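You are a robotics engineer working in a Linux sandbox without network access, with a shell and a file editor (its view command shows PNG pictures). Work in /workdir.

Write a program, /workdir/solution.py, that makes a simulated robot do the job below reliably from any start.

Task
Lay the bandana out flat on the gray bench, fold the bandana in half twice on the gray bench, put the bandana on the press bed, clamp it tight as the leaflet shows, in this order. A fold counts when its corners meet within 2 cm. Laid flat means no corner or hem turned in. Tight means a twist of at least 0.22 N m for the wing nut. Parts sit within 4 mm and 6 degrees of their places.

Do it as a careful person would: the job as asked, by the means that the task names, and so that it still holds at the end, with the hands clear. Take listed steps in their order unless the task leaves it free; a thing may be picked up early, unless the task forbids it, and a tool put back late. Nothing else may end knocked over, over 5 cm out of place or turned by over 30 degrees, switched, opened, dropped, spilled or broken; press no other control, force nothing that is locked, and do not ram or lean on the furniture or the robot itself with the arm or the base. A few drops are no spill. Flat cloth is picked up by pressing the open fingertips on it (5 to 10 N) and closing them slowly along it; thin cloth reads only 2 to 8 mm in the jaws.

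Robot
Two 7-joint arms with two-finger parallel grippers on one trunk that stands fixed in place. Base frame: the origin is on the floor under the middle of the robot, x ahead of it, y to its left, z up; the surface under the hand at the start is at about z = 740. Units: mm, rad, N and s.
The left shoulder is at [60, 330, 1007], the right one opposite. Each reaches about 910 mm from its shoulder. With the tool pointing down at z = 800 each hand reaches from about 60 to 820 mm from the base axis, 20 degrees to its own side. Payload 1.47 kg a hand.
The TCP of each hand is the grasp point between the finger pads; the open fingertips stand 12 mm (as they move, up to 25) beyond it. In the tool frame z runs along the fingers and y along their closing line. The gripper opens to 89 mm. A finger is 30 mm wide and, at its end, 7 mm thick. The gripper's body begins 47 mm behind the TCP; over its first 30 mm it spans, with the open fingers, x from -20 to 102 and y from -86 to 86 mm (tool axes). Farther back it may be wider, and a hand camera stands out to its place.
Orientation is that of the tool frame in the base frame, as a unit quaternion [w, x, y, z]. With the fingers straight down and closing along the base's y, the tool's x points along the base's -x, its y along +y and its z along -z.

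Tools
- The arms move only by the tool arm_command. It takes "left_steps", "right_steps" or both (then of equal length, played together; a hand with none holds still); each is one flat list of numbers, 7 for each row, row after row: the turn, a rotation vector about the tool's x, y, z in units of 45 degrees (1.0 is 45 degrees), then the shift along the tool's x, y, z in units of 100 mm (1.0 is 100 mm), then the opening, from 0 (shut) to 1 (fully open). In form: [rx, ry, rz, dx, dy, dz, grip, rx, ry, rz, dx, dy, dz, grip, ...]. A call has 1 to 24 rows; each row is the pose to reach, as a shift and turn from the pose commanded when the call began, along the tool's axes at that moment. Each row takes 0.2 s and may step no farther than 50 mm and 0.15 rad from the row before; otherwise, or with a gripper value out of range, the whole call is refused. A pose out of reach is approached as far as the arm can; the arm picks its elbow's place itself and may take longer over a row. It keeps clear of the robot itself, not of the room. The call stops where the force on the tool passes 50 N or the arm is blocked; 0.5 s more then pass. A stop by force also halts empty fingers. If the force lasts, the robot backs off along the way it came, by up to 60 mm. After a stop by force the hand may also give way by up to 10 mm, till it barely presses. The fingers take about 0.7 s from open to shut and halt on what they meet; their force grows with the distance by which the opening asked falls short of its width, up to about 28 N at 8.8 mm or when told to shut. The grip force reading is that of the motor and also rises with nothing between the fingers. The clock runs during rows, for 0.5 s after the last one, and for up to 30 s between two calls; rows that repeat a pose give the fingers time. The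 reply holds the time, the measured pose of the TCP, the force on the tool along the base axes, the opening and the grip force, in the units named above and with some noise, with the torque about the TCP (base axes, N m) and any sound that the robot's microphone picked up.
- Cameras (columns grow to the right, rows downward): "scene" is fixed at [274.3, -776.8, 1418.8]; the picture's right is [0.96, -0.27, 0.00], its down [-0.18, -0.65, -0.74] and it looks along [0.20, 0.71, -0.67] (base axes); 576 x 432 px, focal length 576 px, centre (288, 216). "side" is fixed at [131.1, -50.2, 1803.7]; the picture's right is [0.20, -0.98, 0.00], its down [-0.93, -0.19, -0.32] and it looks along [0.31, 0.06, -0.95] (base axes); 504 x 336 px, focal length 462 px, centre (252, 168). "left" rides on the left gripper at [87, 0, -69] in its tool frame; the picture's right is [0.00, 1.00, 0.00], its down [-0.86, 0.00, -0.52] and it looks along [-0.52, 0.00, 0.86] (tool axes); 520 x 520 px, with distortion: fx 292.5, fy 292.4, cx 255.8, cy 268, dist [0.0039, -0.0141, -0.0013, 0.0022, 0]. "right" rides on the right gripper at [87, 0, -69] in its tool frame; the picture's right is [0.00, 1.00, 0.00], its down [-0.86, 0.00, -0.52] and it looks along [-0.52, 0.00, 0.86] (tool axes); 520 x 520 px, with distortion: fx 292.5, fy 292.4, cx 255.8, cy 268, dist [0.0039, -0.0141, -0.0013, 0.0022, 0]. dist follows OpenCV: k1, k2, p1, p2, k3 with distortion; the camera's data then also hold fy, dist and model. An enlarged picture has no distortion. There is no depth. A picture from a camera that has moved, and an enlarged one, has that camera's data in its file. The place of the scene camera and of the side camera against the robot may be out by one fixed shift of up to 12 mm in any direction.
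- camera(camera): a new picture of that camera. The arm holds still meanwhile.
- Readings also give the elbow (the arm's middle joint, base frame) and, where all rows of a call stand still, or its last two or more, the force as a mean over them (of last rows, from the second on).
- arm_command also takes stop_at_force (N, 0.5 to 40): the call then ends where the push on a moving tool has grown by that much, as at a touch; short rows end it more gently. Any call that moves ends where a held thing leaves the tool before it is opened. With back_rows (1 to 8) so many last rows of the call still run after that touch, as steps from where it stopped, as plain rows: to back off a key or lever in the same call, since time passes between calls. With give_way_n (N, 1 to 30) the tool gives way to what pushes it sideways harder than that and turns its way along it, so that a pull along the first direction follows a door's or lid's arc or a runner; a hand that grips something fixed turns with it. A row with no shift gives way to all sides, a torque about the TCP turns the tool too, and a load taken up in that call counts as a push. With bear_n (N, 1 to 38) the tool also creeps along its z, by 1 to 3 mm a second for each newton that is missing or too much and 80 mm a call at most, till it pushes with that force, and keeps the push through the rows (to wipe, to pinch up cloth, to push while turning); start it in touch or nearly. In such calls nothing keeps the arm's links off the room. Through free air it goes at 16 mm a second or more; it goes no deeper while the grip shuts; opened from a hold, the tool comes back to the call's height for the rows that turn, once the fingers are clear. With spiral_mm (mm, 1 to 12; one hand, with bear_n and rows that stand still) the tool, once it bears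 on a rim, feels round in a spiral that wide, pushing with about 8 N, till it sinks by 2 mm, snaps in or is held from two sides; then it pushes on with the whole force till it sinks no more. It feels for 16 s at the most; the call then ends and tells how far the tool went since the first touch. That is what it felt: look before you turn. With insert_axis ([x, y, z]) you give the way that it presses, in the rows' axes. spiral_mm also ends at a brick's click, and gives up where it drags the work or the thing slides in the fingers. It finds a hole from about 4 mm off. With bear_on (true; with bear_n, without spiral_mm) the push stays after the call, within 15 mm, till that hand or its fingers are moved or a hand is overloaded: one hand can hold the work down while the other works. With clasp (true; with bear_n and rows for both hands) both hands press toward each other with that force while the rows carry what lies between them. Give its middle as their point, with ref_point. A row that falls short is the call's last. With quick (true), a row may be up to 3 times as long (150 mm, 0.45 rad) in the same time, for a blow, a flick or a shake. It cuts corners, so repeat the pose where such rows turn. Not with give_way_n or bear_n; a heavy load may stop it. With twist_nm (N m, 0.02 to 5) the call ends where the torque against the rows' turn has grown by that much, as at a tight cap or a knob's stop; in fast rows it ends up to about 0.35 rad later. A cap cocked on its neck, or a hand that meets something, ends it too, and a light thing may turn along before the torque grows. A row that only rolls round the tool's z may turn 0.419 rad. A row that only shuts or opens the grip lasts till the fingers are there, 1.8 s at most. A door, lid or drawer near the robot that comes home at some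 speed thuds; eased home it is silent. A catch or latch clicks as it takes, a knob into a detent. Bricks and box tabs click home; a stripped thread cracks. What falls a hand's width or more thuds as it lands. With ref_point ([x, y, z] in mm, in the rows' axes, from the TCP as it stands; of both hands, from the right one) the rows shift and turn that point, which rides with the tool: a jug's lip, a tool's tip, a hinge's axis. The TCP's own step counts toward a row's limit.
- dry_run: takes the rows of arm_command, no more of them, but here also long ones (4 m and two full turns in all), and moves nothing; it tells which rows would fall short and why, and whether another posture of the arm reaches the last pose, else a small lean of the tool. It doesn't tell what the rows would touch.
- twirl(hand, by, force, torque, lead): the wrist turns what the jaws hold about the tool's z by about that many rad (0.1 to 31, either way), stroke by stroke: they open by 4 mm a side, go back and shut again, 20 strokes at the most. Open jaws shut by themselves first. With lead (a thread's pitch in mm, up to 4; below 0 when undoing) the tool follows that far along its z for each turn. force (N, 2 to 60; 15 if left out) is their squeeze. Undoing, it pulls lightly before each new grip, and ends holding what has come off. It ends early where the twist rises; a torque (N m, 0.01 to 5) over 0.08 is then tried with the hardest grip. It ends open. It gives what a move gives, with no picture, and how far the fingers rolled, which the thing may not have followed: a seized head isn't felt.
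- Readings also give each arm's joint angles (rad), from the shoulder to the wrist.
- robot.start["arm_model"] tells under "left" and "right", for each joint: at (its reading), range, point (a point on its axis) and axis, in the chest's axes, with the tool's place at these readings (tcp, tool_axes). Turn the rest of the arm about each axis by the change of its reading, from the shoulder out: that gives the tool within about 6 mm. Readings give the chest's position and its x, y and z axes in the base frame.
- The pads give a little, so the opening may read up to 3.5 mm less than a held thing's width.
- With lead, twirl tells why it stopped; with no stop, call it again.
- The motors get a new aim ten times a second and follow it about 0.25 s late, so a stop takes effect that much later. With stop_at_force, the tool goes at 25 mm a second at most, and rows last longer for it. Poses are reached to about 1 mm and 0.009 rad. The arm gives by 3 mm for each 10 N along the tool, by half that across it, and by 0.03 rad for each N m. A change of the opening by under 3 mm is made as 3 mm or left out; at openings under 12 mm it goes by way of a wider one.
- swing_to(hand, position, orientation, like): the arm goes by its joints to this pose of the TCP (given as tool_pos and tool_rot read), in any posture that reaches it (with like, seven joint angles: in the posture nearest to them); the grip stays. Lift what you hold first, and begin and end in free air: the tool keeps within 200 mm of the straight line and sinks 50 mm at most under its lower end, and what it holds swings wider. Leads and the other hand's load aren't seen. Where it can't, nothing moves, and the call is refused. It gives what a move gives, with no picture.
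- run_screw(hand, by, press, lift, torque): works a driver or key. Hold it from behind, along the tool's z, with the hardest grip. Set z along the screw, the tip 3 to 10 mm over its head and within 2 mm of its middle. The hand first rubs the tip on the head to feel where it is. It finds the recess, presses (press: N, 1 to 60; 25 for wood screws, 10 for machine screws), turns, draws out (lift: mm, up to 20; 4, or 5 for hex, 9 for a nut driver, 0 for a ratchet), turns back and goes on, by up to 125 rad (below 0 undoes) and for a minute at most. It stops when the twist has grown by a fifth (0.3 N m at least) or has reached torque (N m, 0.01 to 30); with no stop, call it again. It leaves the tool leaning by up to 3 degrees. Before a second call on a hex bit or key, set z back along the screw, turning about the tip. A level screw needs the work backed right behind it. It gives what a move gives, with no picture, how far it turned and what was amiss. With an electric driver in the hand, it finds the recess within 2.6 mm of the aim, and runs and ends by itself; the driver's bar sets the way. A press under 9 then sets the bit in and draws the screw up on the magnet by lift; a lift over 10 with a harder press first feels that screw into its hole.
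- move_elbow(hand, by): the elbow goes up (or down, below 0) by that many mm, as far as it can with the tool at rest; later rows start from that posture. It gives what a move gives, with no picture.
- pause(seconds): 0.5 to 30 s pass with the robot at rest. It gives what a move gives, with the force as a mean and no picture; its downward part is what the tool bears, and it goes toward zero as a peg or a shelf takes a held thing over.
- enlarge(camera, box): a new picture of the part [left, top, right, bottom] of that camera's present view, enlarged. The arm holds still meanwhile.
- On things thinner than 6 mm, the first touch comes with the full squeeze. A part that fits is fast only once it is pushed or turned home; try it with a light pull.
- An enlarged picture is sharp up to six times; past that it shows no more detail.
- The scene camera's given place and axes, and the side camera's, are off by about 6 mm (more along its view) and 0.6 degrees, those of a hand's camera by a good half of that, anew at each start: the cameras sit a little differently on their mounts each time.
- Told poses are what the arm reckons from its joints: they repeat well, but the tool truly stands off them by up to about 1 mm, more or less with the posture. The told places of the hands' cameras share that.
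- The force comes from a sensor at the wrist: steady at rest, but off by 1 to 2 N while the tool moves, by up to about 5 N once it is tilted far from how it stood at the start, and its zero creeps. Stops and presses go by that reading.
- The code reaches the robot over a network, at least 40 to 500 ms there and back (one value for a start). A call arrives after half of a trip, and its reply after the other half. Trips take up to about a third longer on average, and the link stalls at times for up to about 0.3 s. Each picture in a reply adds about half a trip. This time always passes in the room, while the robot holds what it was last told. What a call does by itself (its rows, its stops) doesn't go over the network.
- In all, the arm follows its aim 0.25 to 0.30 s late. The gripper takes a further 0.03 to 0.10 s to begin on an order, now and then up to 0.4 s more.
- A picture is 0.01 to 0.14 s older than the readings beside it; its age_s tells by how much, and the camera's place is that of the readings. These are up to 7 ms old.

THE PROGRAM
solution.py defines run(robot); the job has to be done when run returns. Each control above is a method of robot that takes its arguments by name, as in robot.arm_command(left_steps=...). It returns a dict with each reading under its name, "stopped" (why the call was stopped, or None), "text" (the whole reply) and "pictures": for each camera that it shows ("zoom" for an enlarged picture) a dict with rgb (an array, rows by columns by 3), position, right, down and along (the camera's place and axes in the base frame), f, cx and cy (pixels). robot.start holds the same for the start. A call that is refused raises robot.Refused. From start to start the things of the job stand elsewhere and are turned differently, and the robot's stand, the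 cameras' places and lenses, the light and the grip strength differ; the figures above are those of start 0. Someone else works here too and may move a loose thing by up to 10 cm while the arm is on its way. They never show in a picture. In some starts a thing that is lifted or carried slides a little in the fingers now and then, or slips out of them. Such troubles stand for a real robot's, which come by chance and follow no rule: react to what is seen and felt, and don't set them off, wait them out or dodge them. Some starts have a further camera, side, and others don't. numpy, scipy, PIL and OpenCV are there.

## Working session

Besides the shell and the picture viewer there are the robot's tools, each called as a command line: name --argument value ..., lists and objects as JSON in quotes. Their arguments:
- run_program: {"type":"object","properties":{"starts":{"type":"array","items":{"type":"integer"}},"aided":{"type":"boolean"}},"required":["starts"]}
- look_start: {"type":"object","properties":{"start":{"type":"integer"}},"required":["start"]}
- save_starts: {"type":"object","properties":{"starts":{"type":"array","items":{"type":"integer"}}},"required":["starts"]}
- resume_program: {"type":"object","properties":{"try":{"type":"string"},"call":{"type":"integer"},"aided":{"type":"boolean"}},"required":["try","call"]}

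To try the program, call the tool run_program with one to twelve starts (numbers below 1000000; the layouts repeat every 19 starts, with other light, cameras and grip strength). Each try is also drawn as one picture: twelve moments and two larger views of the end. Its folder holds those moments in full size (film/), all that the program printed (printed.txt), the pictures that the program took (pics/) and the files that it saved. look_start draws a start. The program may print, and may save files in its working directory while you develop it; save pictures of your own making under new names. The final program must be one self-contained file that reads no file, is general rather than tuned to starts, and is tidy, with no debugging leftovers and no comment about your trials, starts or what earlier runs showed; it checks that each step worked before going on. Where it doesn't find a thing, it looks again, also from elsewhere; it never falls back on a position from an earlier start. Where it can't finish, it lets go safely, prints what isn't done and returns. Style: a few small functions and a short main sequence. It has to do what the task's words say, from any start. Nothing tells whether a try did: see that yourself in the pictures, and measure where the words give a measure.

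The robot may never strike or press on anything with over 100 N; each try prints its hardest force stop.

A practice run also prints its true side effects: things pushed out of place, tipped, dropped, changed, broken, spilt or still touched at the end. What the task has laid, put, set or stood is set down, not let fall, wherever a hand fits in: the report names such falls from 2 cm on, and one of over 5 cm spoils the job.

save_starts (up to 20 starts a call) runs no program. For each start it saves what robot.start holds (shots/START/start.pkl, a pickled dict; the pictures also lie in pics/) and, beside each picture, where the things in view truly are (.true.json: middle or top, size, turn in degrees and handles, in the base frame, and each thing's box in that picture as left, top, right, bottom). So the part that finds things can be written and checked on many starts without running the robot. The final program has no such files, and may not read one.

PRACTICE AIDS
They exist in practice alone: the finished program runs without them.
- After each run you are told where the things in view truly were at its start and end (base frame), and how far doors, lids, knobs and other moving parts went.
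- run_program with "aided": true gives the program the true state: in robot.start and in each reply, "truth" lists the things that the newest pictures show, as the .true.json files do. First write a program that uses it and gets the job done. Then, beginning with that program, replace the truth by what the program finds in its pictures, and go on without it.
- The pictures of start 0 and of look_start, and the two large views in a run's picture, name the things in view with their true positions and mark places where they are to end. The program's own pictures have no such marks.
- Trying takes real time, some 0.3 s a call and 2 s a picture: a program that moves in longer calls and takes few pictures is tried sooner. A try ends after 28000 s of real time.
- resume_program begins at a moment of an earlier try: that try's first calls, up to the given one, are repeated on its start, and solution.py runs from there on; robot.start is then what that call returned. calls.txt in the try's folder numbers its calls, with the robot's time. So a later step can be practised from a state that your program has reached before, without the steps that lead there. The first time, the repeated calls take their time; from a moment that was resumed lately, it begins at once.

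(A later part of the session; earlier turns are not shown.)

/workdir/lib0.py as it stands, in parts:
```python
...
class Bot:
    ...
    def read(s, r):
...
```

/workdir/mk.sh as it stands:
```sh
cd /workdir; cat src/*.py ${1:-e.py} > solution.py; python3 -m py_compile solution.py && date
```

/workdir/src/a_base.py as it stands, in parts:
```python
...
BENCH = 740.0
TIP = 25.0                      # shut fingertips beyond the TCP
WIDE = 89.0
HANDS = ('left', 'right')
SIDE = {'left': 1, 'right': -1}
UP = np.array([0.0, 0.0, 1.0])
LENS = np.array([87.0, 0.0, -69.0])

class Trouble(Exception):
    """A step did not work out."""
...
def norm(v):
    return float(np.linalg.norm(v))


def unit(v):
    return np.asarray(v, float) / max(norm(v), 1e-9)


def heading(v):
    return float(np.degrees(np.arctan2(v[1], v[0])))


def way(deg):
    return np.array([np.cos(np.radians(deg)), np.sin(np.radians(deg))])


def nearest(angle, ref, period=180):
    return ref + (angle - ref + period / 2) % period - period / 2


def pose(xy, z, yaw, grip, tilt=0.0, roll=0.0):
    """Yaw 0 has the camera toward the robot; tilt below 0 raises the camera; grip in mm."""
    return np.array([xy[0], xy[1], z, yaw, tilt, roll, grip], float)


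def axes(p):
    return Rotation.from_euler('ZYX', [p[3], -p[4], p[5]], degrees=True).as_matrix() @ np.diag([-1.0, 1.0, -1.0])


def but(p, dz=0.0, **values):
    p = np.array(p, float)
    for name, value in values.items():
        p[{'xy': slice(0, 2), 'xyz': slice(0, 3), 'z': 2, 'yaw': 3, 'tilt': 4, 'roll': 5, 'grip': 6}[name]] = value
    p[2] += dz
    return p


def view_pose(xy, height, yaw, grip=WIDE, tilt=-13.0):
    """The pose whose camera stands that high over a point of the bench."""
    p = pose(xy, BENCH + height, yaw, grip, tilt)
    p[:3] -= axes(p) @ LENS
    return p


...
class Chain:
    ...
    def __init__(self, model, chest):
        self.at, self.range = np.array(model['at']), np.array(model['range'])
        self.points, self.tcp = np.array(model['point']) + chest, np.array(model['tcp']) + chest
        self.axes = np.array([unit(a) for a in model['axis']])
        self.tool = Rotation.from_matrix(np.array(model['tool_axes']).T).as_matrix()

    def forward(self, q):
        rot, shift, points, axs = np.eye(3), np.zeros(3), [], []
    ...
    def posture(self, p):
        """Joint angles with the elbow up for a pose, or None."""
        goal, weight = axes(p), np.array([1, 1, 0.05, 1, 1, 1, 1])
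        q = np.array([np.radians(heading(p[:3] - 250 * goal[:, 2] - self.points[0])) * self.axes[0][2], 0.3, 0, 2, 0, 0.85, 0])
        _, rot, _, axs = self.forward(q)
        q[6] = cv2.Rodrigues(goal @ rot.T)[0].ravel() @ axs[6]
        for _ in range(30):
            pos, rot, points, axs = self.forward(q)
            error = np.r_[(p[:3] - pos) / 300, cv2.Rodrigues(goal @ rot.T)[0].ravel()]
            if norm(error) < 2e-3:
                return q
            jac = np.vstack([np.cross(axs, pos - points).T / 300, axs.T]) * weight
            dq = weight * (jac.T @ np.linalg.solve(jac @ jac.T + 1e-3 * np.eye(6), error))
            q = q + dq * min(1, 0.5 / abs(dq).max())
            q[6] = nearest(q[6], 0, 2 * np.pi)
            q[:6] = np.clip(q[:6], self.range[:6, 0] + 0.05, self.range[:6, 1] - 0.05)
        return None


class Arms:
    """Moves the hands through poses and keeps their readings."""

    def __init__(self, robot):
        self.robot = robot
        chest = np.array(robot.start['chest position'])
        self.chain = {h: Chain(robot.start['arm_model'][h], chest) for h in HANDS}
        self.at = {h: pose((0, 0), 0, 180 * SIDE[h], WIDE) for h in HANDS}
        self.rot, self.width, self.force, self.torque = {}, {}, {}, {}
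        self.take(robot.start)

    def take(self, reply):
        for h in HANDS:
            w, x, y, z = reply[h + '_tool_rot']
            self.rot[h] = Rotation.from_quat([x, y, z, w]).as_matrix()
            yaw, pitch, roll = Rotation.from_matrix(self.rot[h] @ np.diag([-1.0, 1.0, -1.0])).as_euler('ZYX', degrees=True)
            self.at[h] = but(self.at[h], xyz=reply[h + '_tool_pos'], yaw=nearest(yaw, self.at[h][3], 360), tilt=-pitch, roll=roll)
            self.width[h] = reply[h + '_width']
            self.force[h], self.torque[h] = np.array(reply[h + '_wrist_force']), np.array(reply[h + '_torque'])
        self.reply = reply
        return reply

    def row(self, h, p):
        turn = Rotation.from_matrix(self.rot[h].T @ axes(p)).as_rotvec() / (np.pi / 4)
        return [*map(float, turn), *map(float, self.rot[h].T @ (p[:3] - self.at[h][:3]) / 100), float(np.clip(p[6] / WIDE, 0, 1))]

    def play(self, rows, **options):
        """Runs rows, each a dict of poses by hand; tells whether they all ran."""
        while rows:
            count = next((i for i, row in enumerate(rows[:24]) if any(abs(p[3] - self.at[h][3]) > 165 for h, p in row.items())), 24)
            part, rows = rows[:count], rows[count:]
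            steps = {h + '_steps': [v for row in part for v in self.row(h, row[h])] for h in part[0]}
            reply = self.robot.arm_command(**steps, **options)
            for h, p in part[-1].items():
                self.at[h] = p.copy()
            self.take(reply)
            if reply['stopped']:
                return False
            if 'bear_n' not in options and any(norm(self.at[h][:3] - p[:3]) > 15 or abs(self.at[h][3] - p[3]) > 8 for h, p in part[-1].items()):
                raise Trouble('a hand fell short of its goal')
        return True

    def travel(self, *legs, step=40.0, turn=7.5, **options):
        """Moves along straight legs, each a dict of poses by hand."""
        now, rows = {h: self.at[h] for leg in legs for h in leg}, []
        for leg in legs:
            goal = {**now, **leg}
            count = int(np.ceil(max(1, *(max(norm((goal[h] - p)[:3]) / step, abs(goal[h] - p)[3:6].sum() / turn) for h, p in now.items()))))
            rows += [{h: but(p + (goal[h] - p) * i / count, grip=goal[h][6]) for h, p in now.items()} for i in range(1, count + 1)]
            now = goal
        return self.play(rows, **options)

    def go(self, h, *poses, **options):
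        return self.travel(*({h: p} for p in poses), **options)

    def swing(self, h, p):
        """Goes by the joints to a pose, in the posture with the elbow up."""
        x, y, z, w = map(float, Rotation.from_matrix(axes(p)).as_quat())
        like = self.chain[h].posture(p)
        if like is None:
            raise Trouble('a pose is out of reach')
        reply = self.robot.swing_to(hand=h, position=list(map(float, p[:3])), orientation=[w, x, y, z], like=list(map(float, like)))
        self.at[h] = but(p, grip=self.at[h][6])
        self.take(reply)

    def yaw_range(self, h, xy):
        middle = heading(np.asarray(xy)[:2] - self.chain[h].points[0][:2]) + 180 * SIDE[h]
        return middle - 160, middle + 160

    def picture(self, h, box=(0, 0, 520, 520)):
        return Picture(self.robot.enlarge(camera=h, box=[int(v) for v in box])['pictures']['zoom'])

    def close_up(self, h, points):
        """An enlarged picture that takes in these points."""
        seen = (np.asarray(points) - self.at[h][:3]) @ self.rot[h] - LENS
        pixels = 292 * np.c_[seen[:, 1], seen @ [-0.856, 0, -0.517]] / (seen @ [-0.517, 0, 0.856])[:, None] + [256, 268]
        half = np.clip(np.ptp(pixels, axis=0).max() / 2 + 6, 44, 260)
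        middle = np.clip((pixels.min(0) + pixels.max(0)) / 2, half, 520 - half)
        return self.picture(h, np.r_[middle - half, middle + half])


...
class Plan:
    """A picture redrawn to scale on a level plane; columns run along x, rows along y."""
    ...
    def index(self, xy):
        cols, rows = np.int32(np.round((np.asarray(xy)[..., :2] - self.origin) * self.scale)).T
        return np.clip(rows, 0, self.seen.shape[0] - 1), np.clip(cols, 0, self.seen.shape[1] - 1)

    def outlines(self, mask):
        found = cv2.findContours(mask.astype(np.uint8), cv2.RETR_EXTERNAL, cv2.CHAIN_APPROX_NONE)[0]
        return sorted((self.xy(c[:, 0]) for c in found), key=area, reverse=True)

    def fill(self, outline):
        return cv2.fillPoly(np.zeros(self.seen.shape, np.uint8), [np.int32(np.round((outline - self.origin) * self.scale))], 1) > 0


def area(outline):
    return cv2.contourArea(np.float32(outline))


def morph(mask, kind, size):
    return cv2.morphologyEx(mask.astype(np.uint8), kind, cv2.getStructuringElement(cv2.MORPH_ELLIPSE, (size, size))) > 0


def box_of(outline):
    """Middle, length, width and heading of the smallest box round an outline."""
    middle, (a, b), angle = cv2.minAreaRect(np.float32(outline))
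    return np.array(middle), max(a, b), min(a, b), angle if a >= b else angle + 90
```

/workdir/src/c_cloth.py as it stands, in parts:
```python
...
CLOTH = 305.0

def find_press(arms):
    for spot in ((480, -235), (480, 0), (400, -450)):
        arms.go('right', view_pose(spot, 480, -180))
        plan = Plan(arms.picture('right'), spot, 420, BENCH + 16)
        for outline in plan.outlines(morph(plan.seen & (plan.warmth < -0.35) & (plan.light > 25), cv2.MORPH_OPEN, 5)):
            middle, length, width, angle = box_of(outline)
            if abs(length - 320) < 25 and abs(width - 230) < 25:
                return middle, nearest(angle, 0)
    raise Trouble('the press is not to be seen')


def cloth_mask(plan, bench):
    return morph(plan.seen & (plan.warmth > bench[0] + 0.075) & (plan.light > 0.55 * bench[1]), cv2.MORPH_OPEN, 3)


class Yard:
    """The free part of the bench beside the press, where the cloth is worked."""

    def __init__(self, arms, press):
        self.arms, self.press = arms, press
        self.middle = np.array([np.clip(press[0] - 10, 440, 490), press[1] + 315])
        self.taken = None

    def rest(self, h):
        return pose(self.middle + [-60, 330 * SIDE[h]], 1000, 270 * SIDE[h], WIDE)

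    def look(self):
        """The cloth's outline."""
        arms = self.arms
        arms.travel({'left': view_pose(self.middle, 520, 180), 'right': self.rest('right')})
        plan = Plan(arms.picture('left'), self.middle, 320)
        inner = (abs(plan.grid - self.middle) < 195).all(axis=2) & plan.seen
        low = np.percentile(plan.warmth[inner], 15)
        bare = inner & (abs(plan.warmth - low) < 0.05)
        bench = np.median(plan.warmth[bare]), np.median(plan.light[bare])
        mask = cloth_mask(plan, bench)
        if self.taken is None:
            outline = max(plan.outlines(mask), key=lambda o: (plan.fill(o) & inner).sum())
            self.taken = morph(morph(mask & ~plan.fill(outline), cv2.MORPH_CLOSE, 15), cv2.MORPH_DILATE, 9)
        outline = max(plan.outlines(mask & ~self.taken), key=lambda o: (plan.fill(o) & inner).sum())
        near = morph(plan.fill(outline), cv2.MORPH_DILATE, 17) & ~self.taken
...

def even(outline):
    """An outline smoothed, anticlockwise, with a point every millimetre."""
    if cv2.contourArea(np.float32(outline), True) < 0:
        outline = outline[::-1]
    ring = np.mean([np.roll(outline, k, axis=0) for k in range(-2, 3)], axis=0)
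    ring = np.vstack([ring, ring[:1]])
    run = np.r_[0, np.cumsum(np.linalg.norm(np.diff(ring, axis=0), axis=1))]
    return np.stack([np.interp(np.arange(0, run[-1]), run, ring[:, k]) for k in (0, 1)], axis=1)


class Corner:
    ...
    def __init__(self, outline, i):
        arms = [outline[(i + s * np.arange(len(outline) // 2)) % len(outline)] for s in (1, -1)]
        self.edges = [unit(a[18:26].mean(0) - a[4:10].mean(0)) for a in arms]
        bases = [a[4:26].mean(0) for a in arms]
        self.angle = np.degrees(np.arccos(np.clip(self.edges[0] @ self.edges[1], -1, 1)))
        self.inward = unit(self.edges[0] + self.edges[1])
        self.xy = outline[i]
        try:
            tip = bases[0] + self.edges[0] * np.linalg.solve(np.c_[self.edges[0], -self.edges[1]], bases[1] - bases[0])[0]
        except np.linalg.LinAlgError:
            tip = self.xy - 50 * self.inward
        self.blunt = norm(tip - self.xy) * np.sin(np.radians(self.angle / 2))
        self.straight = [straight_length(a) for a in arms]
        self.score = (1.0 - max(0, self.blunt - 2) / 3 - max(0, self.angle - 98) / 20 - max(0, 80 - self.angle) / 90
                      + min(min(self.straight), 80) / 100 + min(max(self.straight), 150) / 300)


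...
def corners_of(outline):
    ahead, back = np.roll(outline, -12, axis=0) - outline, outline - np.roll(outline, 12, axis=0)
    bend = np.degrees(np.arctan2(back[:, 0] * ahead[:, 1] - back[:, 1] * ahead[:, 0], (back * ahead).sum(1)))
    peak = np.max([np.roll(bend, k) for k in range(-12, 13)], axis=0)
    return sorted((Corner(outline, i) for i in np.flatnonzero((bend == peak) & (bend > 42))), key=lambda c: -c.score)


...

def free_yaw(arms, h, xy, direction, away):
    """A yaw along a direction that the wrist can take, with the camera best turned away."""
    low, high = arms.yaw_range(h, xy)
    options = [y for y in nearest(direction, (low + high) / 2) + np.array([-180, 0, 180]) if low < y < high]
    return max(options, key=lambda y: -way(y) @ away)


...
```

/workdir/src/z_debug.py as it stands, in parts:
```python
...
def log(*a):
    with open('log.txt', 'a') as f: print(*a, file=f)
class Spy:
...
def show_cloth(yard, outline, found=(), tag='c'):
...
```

View /workdir/v/a.png

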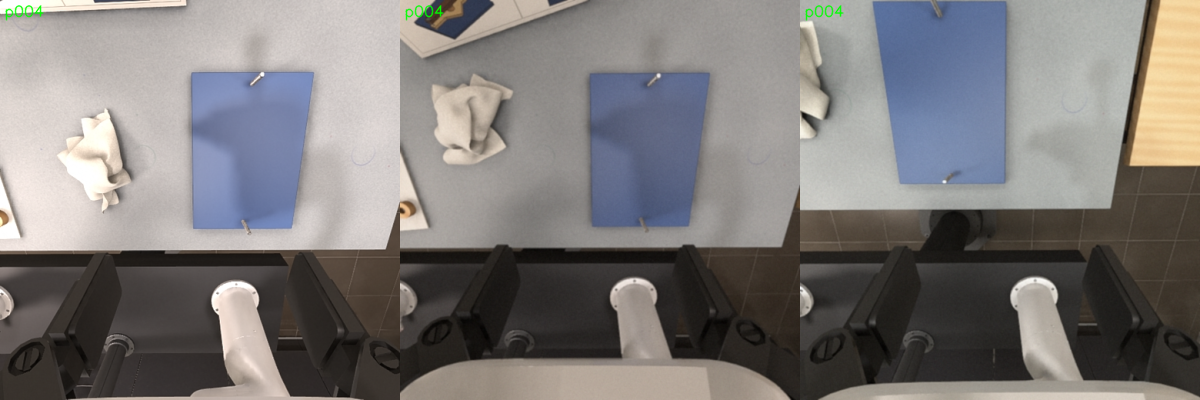

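```bash
cd /workdir; python3 - <<'E'
import re
s=open('src/a_base.py').read()
s=s.replace("LENS = np.array([87.0, 0.0, -69.0])","LENS = np.array([87.0, 0.0, -69.0 - TIP])")
s=s.replace('"""Yaw 0 has the camera toward the robot; tilt below 0 raises the camera; grip in mm."""','"""Place of the shut fingertips. Yaw 0 has the camera toward the robot, tilt below 0 raises it."""')
s=s.replace("""        self.tool = Rotation.from_matrix(np.array(model['tool_axes']).T).as_matrix()
""","""        self.tool = Rotation.from_matrix(np.array(model['tool_axes']).T).as_matrix()
        self.tcp, self.shoulder = self.tcp + TIP * self.tool[:, 2], self.points[0]
""")
s=s.replace("""        return None


class Arms""","""        return None

    def stretch(self, p):
        \"\"\"Distance from the shoulder to the wrist.\"\"\"
        along = axes(p)[:, 2]
        arm = p[:3] - (247 + TIP) * along - self.shoulder
        return norm(arm - 76 * unit(arm - (arm @ along) * along))

    def leaning(self, p):
        \"\"\"The pose, leant just enough to come within reach.\"\"\"
        out = heading(p[:3] - self.shoulder) - p[3]
        sign = 1 if self.stretch(p) > 400 else -1
        for lean in range(0, 48, 2):
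            leant = p + sign * lean * np.r_[0, 0, 0, 0, way(out), 0]
            if 158 < self.stretch(leant) < 632:
                break
        return leant

    def body(self, p):
        \"\"\"Balls that cover the arm and the hand, as middles and radii.\"\"\"
        q = self.posture(p)
        if q is None:
            raise Trouble('a pose is out of reach')
        points, rot = self.forward(q)[2], axes(p)
        links = [(points[3], points[4], 55), (points[4], points[6], 50), (points[6], p[:3] - 110 * rot[:, 2], 55),
                 (p[:3] - 110 * rot[:, 2], p[:3] - 20 * rot[:, 2], 35), (p[:3] - 130 * rot[:, 2], p[:3] + rot @ (LENS + [10, 0, -10]), 30)]
        return np.array([np.r_[a + (b - a) * k, radius] for a, b, radius in links for k in np.linspace(0, 1, 6)])


class Arms""")
s=s.replace("xyz=reply[h + '_tool_pos'], yaw","xyz=reply[h + '_tool_pos'] + TIP * self.rot[h][:, 2], yaw")
s=s.replace("""        return [*map(float, turn), *map(float, self.rot[h].T @ (p[:3] - self.at[h][:3]) / 100), float(np.clip(p[6] / WIDE, 0, 1))]""",
"""        shift = self.rot[h].T @ (p[:3] - TIP * axes(p)[:, 2] - self.at[h][:3]) + [0, 0, TIP]
        return [*map(float, turn), *map(float, shift / 100), float(np.clip(p[6] / WIDE, 0, 1))]""")
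s=s.replace("position=list(map(float, p[:3]))","position=list(map(float, p[:3] - TIP * axes(p)[:, 2]))")
s=s.replace("> 15 or abs(self.at[h][3] - p[3]) > 8","> 25 or abs(self.at[h][3] - p[3]) > 12")
s=s.replace("""        return self.play(rows, **options)
""","""        return self.play([{h: self.chain[h].leaning(p) for h, p in row.items()} for row in rows], **options)
""")
s=s.replace("""    def yaw_range(""","""    def gap(self, poses):
        \"\"\"Clearance between the two arms in these poses.\"\"\"
        a, b = (self.chain[h].body(self.chain[h].leaning(poses.get(h, self.at[h]))) for h in HANDS)
        return (np.linalg.norm(a[:, None, :3] - b[None, :, :3], axis=2) - a[:, None, 3] - b[None, :, 3]).min()

    def yaw_range(""")
s=s.replace("step=40.0, turn=7.5","step=38.0, turn=6.5")
open('src/a_base.py','w').write(s)

s=open('src/c_cloth.py').read()
a=s.index('def find_press'); b=s.index('def even(')
s=s[:a]+'''def find_press(arms):
    for spot in ((480, -235), (440, -50), (400, -450)):
        arms.go('right', view_pose(spot, 490, -180))
        plan = Plan(arms.picture('right'), spot, 420, BENCH + 16)
        lit = plan.seen & (plan.light > 0.3 * np.percentile(plan.light[plan.seen], 80))
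        for outline in plan.outlines(morph(lit & (plan.warmth < np.median(plan.warmth[lit]) - 0.25), cv2.MORPH_OPEN, 5)):
            middle, length, width, angle = box_of(outline)
            if abs(length - 320) < 25 and abs(width - 230) < 25:
                return middle, nearest(angle, 0)
    raise Trouble('the press is not to be seen')


def cloth_mask(plan, bare):
    """What is warmer in colour than the bare bench, or glares."""
    warm = (plan.warmth > np.median(plan.warmth[bare]) + 0.075) & (plan.light > 0.55 * np.median(plan.light[bare]))
    glare = plan.rgb[..., 0] > max(250, np.percentile(plan.rgb[..., 0][bare], 98) + 8)
    return morph(plan.seen & (warm | glare), cv2.MORPH_OPEN, 3)


class Yard:
    """The free part of the bench beside the press, where the cloth is worked."""

    def __init__(self, arms, press):
        self.arms, self.press = arms, press
        self.middle = np.array([np.clip(press[0] - 15, 430, 510), press[1] + 310])
        self.taken = None

    def rest(self, h):
        return pose(self.middle + [-40, 310 * SIDE[h]], 960, 270 * SIDE[h], WIDE)

    def look(self):
        """The cloth's outline."""
        arms = self.arms
        arms.travel({'left': view_pose(self.middle, 520, 180), 'right': self.rest('right')})
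        plan = Plan(arms.picture('left'), self.middle, 320)
        inner = (abs(plan.grid - self.middle) < 185).all(axis=2) & plan.seen
        mask = cloth_mask(plan, inner & (abs(plan.warmth - np.percentile(plan.warmth[inner], 15)) < 0.05))
        if self.taken is None:
            outline = max(plan.outlines(mask), key=lambda o: (plan.fill(o) & inner).sum())
            self.taken = morph(morph(mask & ~plan.fill(outline), cv2.MORPH_CLOSE, 15), cv2.MORPH_DILATE, 9)
        outline = max(plan.outlines(mask & ~self.taken), key=lambda o: (plan.fill(o) & inner).sum())
        near = morph(plan.fill(outline), cv2.MORPH_DILATE, 13) & ~self.taken
        plan = Plan(arms.close_up('left', np.c_[outline, np.full(len(outline), BENCH)], 14), self.middle, 320)
        self.plan = plan
        return even(plan.outlines(cloth_mask(plan, inner & plan.seen & ~near & ~self.taken) & near)[0])


'''+s[b:]
s=s.replace("        self.xy = outline[i]\n","        self.xy, self.index = outline[i], i\n")
a=s.index('def free_yaw')
s=s[:a]+'''def yaws_along(arms, h, xy, direction):
    """The yaws along a direction that the wrist can take at a place."""
    low, high = arms.yaw_range(h, xy)
    return [y for y in nearest(direction, (low + high) / 2) + np.array([-180, 0, 180]) if low < y < high]


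def pinch(arms, goals):
    """Presses open fingertips on the cloth and shuts them along it."""
    arms.travel({h: but(p, z=BENCH + 110) for h, p in goals.items()}, {h: but(p, z=BENCH + 2) for h, p in goals.items()})
    arms.play([{h: but(arms.at[h], grip=p[6] * k) for h, p in goals.items()} for k in (1, 0.75, 0.5, 0.25, 0)], bear_n=6)


def let_go(arms, hands, grip=30.0):
    opened = {h: but(arms.at[h], grip=grip) for h in hands}
    arms.travel(opened, opened, opened, {h: but(p, z=max(p[2], BENCH + 130)) for h, p in opened.items()})


def shake(arms, poses):
    arms.travel(*({h: but(p, xy=p[:2] + [dx, 0], dz=dz) for h, p in poses.items()} for dx, dz in ((45, 15), (-45, 0), (45, 15), (-45, 0), (0, 0))),
                step=130, turn=15, quick=True)


def drag_out(yard, corner):
    """Hangs the cloth from one corner and lays it out lengthwise."""
    arms, h = yard.arms, 'left'
    xy = corner.xy + 20 * corner.inward
    pinch(arms, {h: pose(xy, 0, min(yaws_along(arms, h, xy, heading(corner.inward)), key=lambda y: abs(y - 225)), 34)})
    start, end = yard.middle + [-150, 150], yard.middle + [130, -140]
    top = pose(start + [25, -25], BENCH + 425, 135, 0)
    arms.go(h, but(arms.at[h], dz=80), top, step=45)
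    shake(arms, {h: top})
    arms.go(h, top, but(top, xy=start, dz=-10), pose(start + [45, -45], BENCH + 350, 135, 0), pose(end, BENCH + 8, 135, 0), step=35)
    let_go(arms, [h])


def side_by_side(middle, span, direction, z, turns):
    """Both hands, that far apart on a line, each turned against the line as given."""
    return {h: pose(middle + SIDE[h] * span / 2 * way(direction), z, direction + turns[h], 0) for h in HANDS}


def grips_for(arms, places, ridges):
    """Poses for pinching two places at once, with the most room between the arms; None if there is too little."""
    options = []
    for order in ((0, 1), (1, 0)):
        if not -25 < nearest(heading(places[order[0]] - places[order[1]]), 90, 360) < 205:
            continue
        choices = [[pose(places[k], BENCH, y, 34) for y in yaws_along(arms, h, places[k], ridges[k])] for h, k in zip(HANDS, order)]
        for left in choices[0]:
            for right in choices[1]:
                grips = {'left': left, 'right': right}
                if all(abs(arms.chain[h].leaning(p)[4:6]).max() < 7 for h, p in grips.items()):
                    outward = (way(right[3]) - way(left[3])) @ unit(left[:2] - right[:2])
                    options.append((min(arms.gap(grips), 60) + 10 * outward, arms.gap(grips), grips))
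    options = [o for o in options if o[1] > 20]
    return max(options, key=lambda o: o[0])[2] if options else None


def spread(yard, grips):
    """Pinches two places, pulls the cloth taut between them and lays it down; returns their span."""
    arms = yard.arms
    pinch(arms, grips)
    line = grips['left'][:2] - grips['right'][:2]
    middle, span, direction = (grips['left'][:2] + grips['right'][:2]) / 2, norm(line), nearest(heading(line), 90, 360)
    first = {h: grips[h][3] - direction for h in HANDS}
    turns = {h: min((90 * SIDE[h] - 90, 270 * SIDE[h] - 90), key=lambda t: abs(t - first[h])) for h in HANDS}
    hang, high = yard.middle - [70, 0], BENCH + 345
    legs = [side_by_side(middle + (hang - middle) * k, span - 10, direction + (90 - direction) * k, BENCH + 60 + (high - BENCH - 60) * k,
                         {h: first[h] + (turns[h] - first[h]) * k for h in HANDS}) for k in (0, 0.33, 0.67, 1)]
    log('gaps', [round(arms.gap(l)) for l in legs], turns)
    arms.travel(*legs)
    arms.travel(side_by_side(hang, 440, 90, high, turns), stop_at_force=1.5)
    span = norm(arms.at['left'][:2] - arms.at['right'][:2]) - 4
    log('span', span)
    arms.picture('left')
    shake(arms, side_by_side(hang, span - 8, 90, high, turns))
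    arms.picture('left')
    skew = np.degrees(np.arccos(min(1, 285 / span)))
    end = min(135, np.sqrt(max(0, 200 ** 2 - span ** 2 / 4)))
    drop = min(285, 205 + 0.6 * end)
    arms.travel(*(side_by_side(yard.middle + ahead * way(-skew), span, 90 - skew, BENCH + z, turns) for ahead, z in (
        (end - drop - 25, drop + 25), (end - drop - 25, drop + 20), (end - drop + 40, drop - 25), (end - 20, 10), (end, 4))), step=30)
    let_go(arms, HANDS)
    return span


def is_flat(outline):
    _, length, width, _ = box_of(outline)
    log('box %.0f %.0f area %.3f' % (length, width, area(outline) / CLOTH ** 2))
    return area(outline) > 0.96 * CLOTH ** 2


def hems_of(outline, corners):
    """Pairs of corners that may be the ends of one hem, the likeliest first."""
    found = []
    for a in corners:
        for b in corners:
            length = norm(b.xy - a.xy)
            if not 0.75 * CLOTH < length < 1.08 * CLOTH:
                continue
            edge = outline[np.arange(a.index, a.index + (b.index - a.index) % len(outline)) % len(outline)]
            along = unit(b.xy - a.xy)
            bulge = np.percentile(abs((edge - a.xy) @ [along[1], -along[0]]), 90)
            square = [max(0, 1 - abs(c.angle - 90) / 25 - max(0, c.blunt - 2) / 4) * min(1, min(c.straight) / 50) for c in (a, b)]
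            found.append((max(square) + 0.5 * min(square) - bulge / 20 - abs(length - CLOTH) / 100 + 0.2 * abs(along[1]), a, b))
    return sorted(found, key=lambda f: -f[0])


def hem_grips(arms, a, b):
    along = unit(b.xy - a.xy)
    inside = np.array([-along[1], along[0]])
    places = [c.xy + (16 * s * along + 20 * inside if c.angle > 70 else 22 * c.inward) for c, s in ((a, 1), (b, -1))]
    return grips_for(arms, places, [heading(along if c.angle > 70 else c.inward) for c in (a, b)])


def lay_flat(yard):
    arms, last = yard.arms, None
    for attempt in range(5):
        outline = yard.look()
        found = corners_of(outline)
        show_cloth(yard, outline, found)
        if is_flat(outline):
            return outline
        hems = hems_of(outline, found)
        log('hems', [(round(s, 2), a.xy, b.xy) for s, a, b in hems[:3]])
        grips = next(filter(None, (hem_grips(arms, a, b) for score, a, b in hems if score > 0.3 and last != 'drag' and last)), None)
        if grips:
            last = 'hem'
        elif last == 'drag':
            a, b = max(((a, b) for a in found for b in found), key=lambda p: norm(p[0].xy - p[1].xy))
            grips, last = grips_for(arms, [c.xy + 20 * c.inward for c in (a, b)], [heading(c.inward) for c in (a, b)]), 'diagonal'
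        log('ACT', last if grips else 'drag')
        if grips:
            spread(yard, grips)
        else:
            drag_out(yard, max(found, key=lambda c: norm(c.xy - outline.mean(0)) + 12 * max(c.score, 0)))
            last = 'drag'
    outline = yard.look(); show_cloth(yard, outline, corners_of(outline)); is_flat(outline)
'''
open('src/c_cloth.py','w').write(s)
s=open('src/a_base.py').read()
s=s.replace("def close_up(self, h, points):","def close_up(self, h, points, margin=6):").replace("/ 2 + 6, 44","/ 2 + margin, 44")
open('src/a_base.py','w').write(s)
E
cat >> src/z_debug.py <<'E'
def run(robot):
    try: job(Spy(robot))
    except Exception: log(_tb.format_exc()); print('exception, see log')
E
cat > e.py <<'E'
def job(robot):
    arms = Arms(robot)
    for h in HANDS: arms.swing(h, pose((420, 300 * SIDE[h]), 1050, 180 * SIDE[h], WIDE))
    press, ang = find_press(arms); log('press', press, ang)
    yard = Yard(arms, press)
    lay_flat(yard)
E
./mk.sh
cat > fake.py <<'E'
# kinematic stand-in for the robot, to check motion code offline
import pickle, numpy as np
from scipy.spatial.transform import Rotation as Rot
class Fake:
    class Refused(Exception): pass
    def __init__(s, i=0):
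        s.start = pickle.load(open(f'/workdir/shots/{i}/start.pkl','rb')); s.r = {k:v for k,v in s.start.items() if k!='pictures'}; s.r['pictures']={}; s.trace=[]
    def arm_command(s, **kw):
        for h in ('left','right'):
            if h+'_steps' not in kw: continue
            rows=np.array(kw[h+'_steps']).reshape(-1,7); assert 1<=len(rows)<=24
            k=3 if kw.get('quick') else 1
            d=np.diff(np.vstack([np.zeros(7),rows]),axis=0)
            Rs=Rot.from_rotvec(np.vstack([np.zeros(3),rows[:,:3]*np.pi/4])); da=(Rs[:-1].inv()*Rs[1:]).as_rotvec()
            bad=(np.linalg.norm(da,axis=1)>0.15*k)&~((np.linalg.norm(da[:,:2],axis=1)<1e-3)&(abs(da[:,2])<0.419))
            if np.linalg.norm(d[:,3:6],axis=1).max()>0.5*k or bad.any(): raise s.Refused(f'step {np.linalg.norm(d[:,3:6],axis=1).max()} {np.linalg.norm(da,axis=1).max()}')
            w,x,y,z=s.r[h+'_tool_rot']; R=Rot.from_quat([x,y,z,w])
            s.r[h+'_tool_pos']=list(np.array(s.r[h+'_tool_pos'])+R.apply(rows[-1,3:6]*100)); q=(R*Rs[-1]).as_quat(); s.r[h+'_tool_rot']=[q[3],*q[:3]]; s.r[h+'_width']=rows[-1,6]*89
        s.r['clock']+=len(rows)*.2+.7
        return dict(s.r)
    def swing_to(s, hand, position, orientation, like=None):
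        s.r[hand+'_tool_pos']=position; s.r[hand+'_tool_rot']=orientation; return dict(s.r)
    def enlarge(s, camera, box): return {'pictures':{'zoom':s.start['pictures'][camera]},'text':''}
E
cat > /tmp/t.py <<'E'
import sys,os; sys.path.insert(0,'/workdir'); os.chdir('/tmp')
from solution import *; from fake import Fake
import time
p=pose((400,0),800,30,0,10*way(70-30)[0],10*way(70-30)[1]); print('lean dir',heading(axes(p)[:,2]))
for press in ((433,-335),(483,-335),(533,-135),(433,-185)):
    arms=Arms(Fake()); 
    for h in HANDS: arms.swing(h, pose((420, 300 * SIDE[h]), 1050, 180 * SIDE[h], WIDE))
    yard=Yard(arms,np.array(press,float)); arms.travel({'left': view_pose(yard.middle, 520, 180), 'right': yard.rest('right')})
    class C: xy=yard.middle+[100,-60]; inward=way(150)
    drag_out(yard,C); print(arms.at['left'])
    for a,b in (((-140,140),(130,-140)),((-140,140),(-140,-140)),((-140,140),(140,140)),((-140,-140),(140,-140))):
        t=time.process_time(); g=grips_for(arms,[yard.middle+a,yard.middle+b],[heading(np.subtract(a,b))]*2); print(press,a,b,g and {h:p[:4] for h,p in g.items()},g and round(arms.gap(g)),'%.2f'%(time.process_time()-t))
        if g: spread(yard,g)
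E
python3 /tmp/t.py; grep gaps /tmp/log.txt | tail -16
```

```text
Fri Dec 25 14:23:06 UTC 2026
lean dir 70.20293943839653
[ 560. -165.  870.  135.   -4.   -0.   30.]
(433, -335) (-140, 140) (130, -140) {'left': array([290., 115., 740., 134.]), 'right': array([ 560., -165.,  740., -226.])} 207 0.01
(433, -335) (-140, 140) (-140, -140) {'left': array([290., 115., 740., 270.]), 'right': array([ 290., -165.,  740., -270.])} 170 0.02
(433, -335) (-140, 140) (140, 140) {'left': array([290., 115., 740.,   0.]), 'right': array([ 570.,  115.,  740., -180.])} 121 0.04
(433, -335) (-140, -140) (140, -140) {'left': array([ 290., -165.,  740.,    0.]), 'right': array([ 570., -165.,  740., -180.])} 96 0.03
[ 598.  -165.   870.   135.    -8.    -0.3   30. ]
(483, -335) (-140, 140) (130, -140) {'left': array([328., 115., 740., 134.]), 'right': array([ 598., -165.,  740., -226.])} 207 0.01
(483, -335) (-140, 140) (-140, -140) {'left': array([328., 115., 740., 270.]), 'right': array([ 328., -165.,  740., -270.])} 170 0.02
(483, -335) (-140, 140) (140, 140) {'left': array([328., 115., 740.,   0.]), 'right': array([ 608.,  115.,  740., -180.])} 108 0.04
(483, -335) (-140, -140) (140, -140) {'left': array([ 328., -165.,  740.,    0.]), 'right': array([ 608., -165.,  740., -180.])} 89 0.03
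[640.  35. 870. 135.  -0.   0.  30.]
(533, -135) (-140, 140) (130, -140) {'left': array([370., 315., 740., 314.]), 'right': array([ 640.,   35.,  740., -226.])} 279 0.02
(533, -135) (-140, 140) (-140, -140) {'left': array([370., 315., 740., 270.]), 'right': array([ 370.,   35.,  740., -270.])} 170 0.02
(533, -135) (-140, 140) (140, 140) {'left': array([650., 315., 740., 180.]), 'right': array([370., 315., 740.,   0.])} 50 0.01
(533, -135) (-140, -140) (140, -140) {'left': array([370.,  35., 740.,   0.]), 'right': array([ 650.,   35.,  740., -180.])} 92 0.04
[560. -15. 870. 135.  -0.   0.  30.]
(433, -185) (-140, 140) (130, -140) {'left': array([290., 265., 740., 314.]), 'right': array([ 560.,  -15.,  740., -226.])} 279 0.02
(433, -185) (-140, 140) (-140, -140) {'left': array([290., 265., 740., 270.]), 'right': array([ 290.,  -15.,  740., -270.])} 170 0.02
(433, -185) (-140, 140) (140, 140) {'left': array([570., 265., 740., 180.]), 'right': array([290., 265., 740.,   0.])} 75 0.01
(433, -185) (-140, -140) (140, -140) {'left': array([290., -15., 740.,   0.]), 'right': array([ 570.,  -15.,  740., -180.])} 114 0.04
gaps [197, 197, 197, 197] {'left': 0, 'right': -360}
gaps [160, 160, 160, 160] {'left': 180, 'right': -360}
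gaps [110, 156, 151, 88] {'left': 0, 'right': -360}
gaps [80, 126, 151, 88] {'left': 0, 'right': -360}
gaps [197, 197, 197, 197] {'left': 0, 'right': -360}
gaps [160, 160, 160, 160] {'left': 180, 'right': -360}
gaps [96, 154, 151, 88] {'left': 0, 'right': -360}
gaps [72, 122, 151, 88] {'left': 0, 'right': -360}
gaps [269, 269, 269, 269] {'left': 180, 'right': -360}
gaps [160, 160, 160, 160] {'left': 180, 'right': -360}
gaps [35, 84, 145, 88] {'left': 180, 'right': -180}
gaps [79, 152, 151, 88] {'left': 0, 'right': -360}
gaps [269, 269, 269, 269] {'left': 180, 'right': -360}
gaps [160, 160, 160, 160] {'left': 180, 'right': -360}
gaps [54, 104, 151, 88] {'left': 180, 'right': -180}
gaps [102, 153, 151, 88] {'left': 0, 'right': -360}
```

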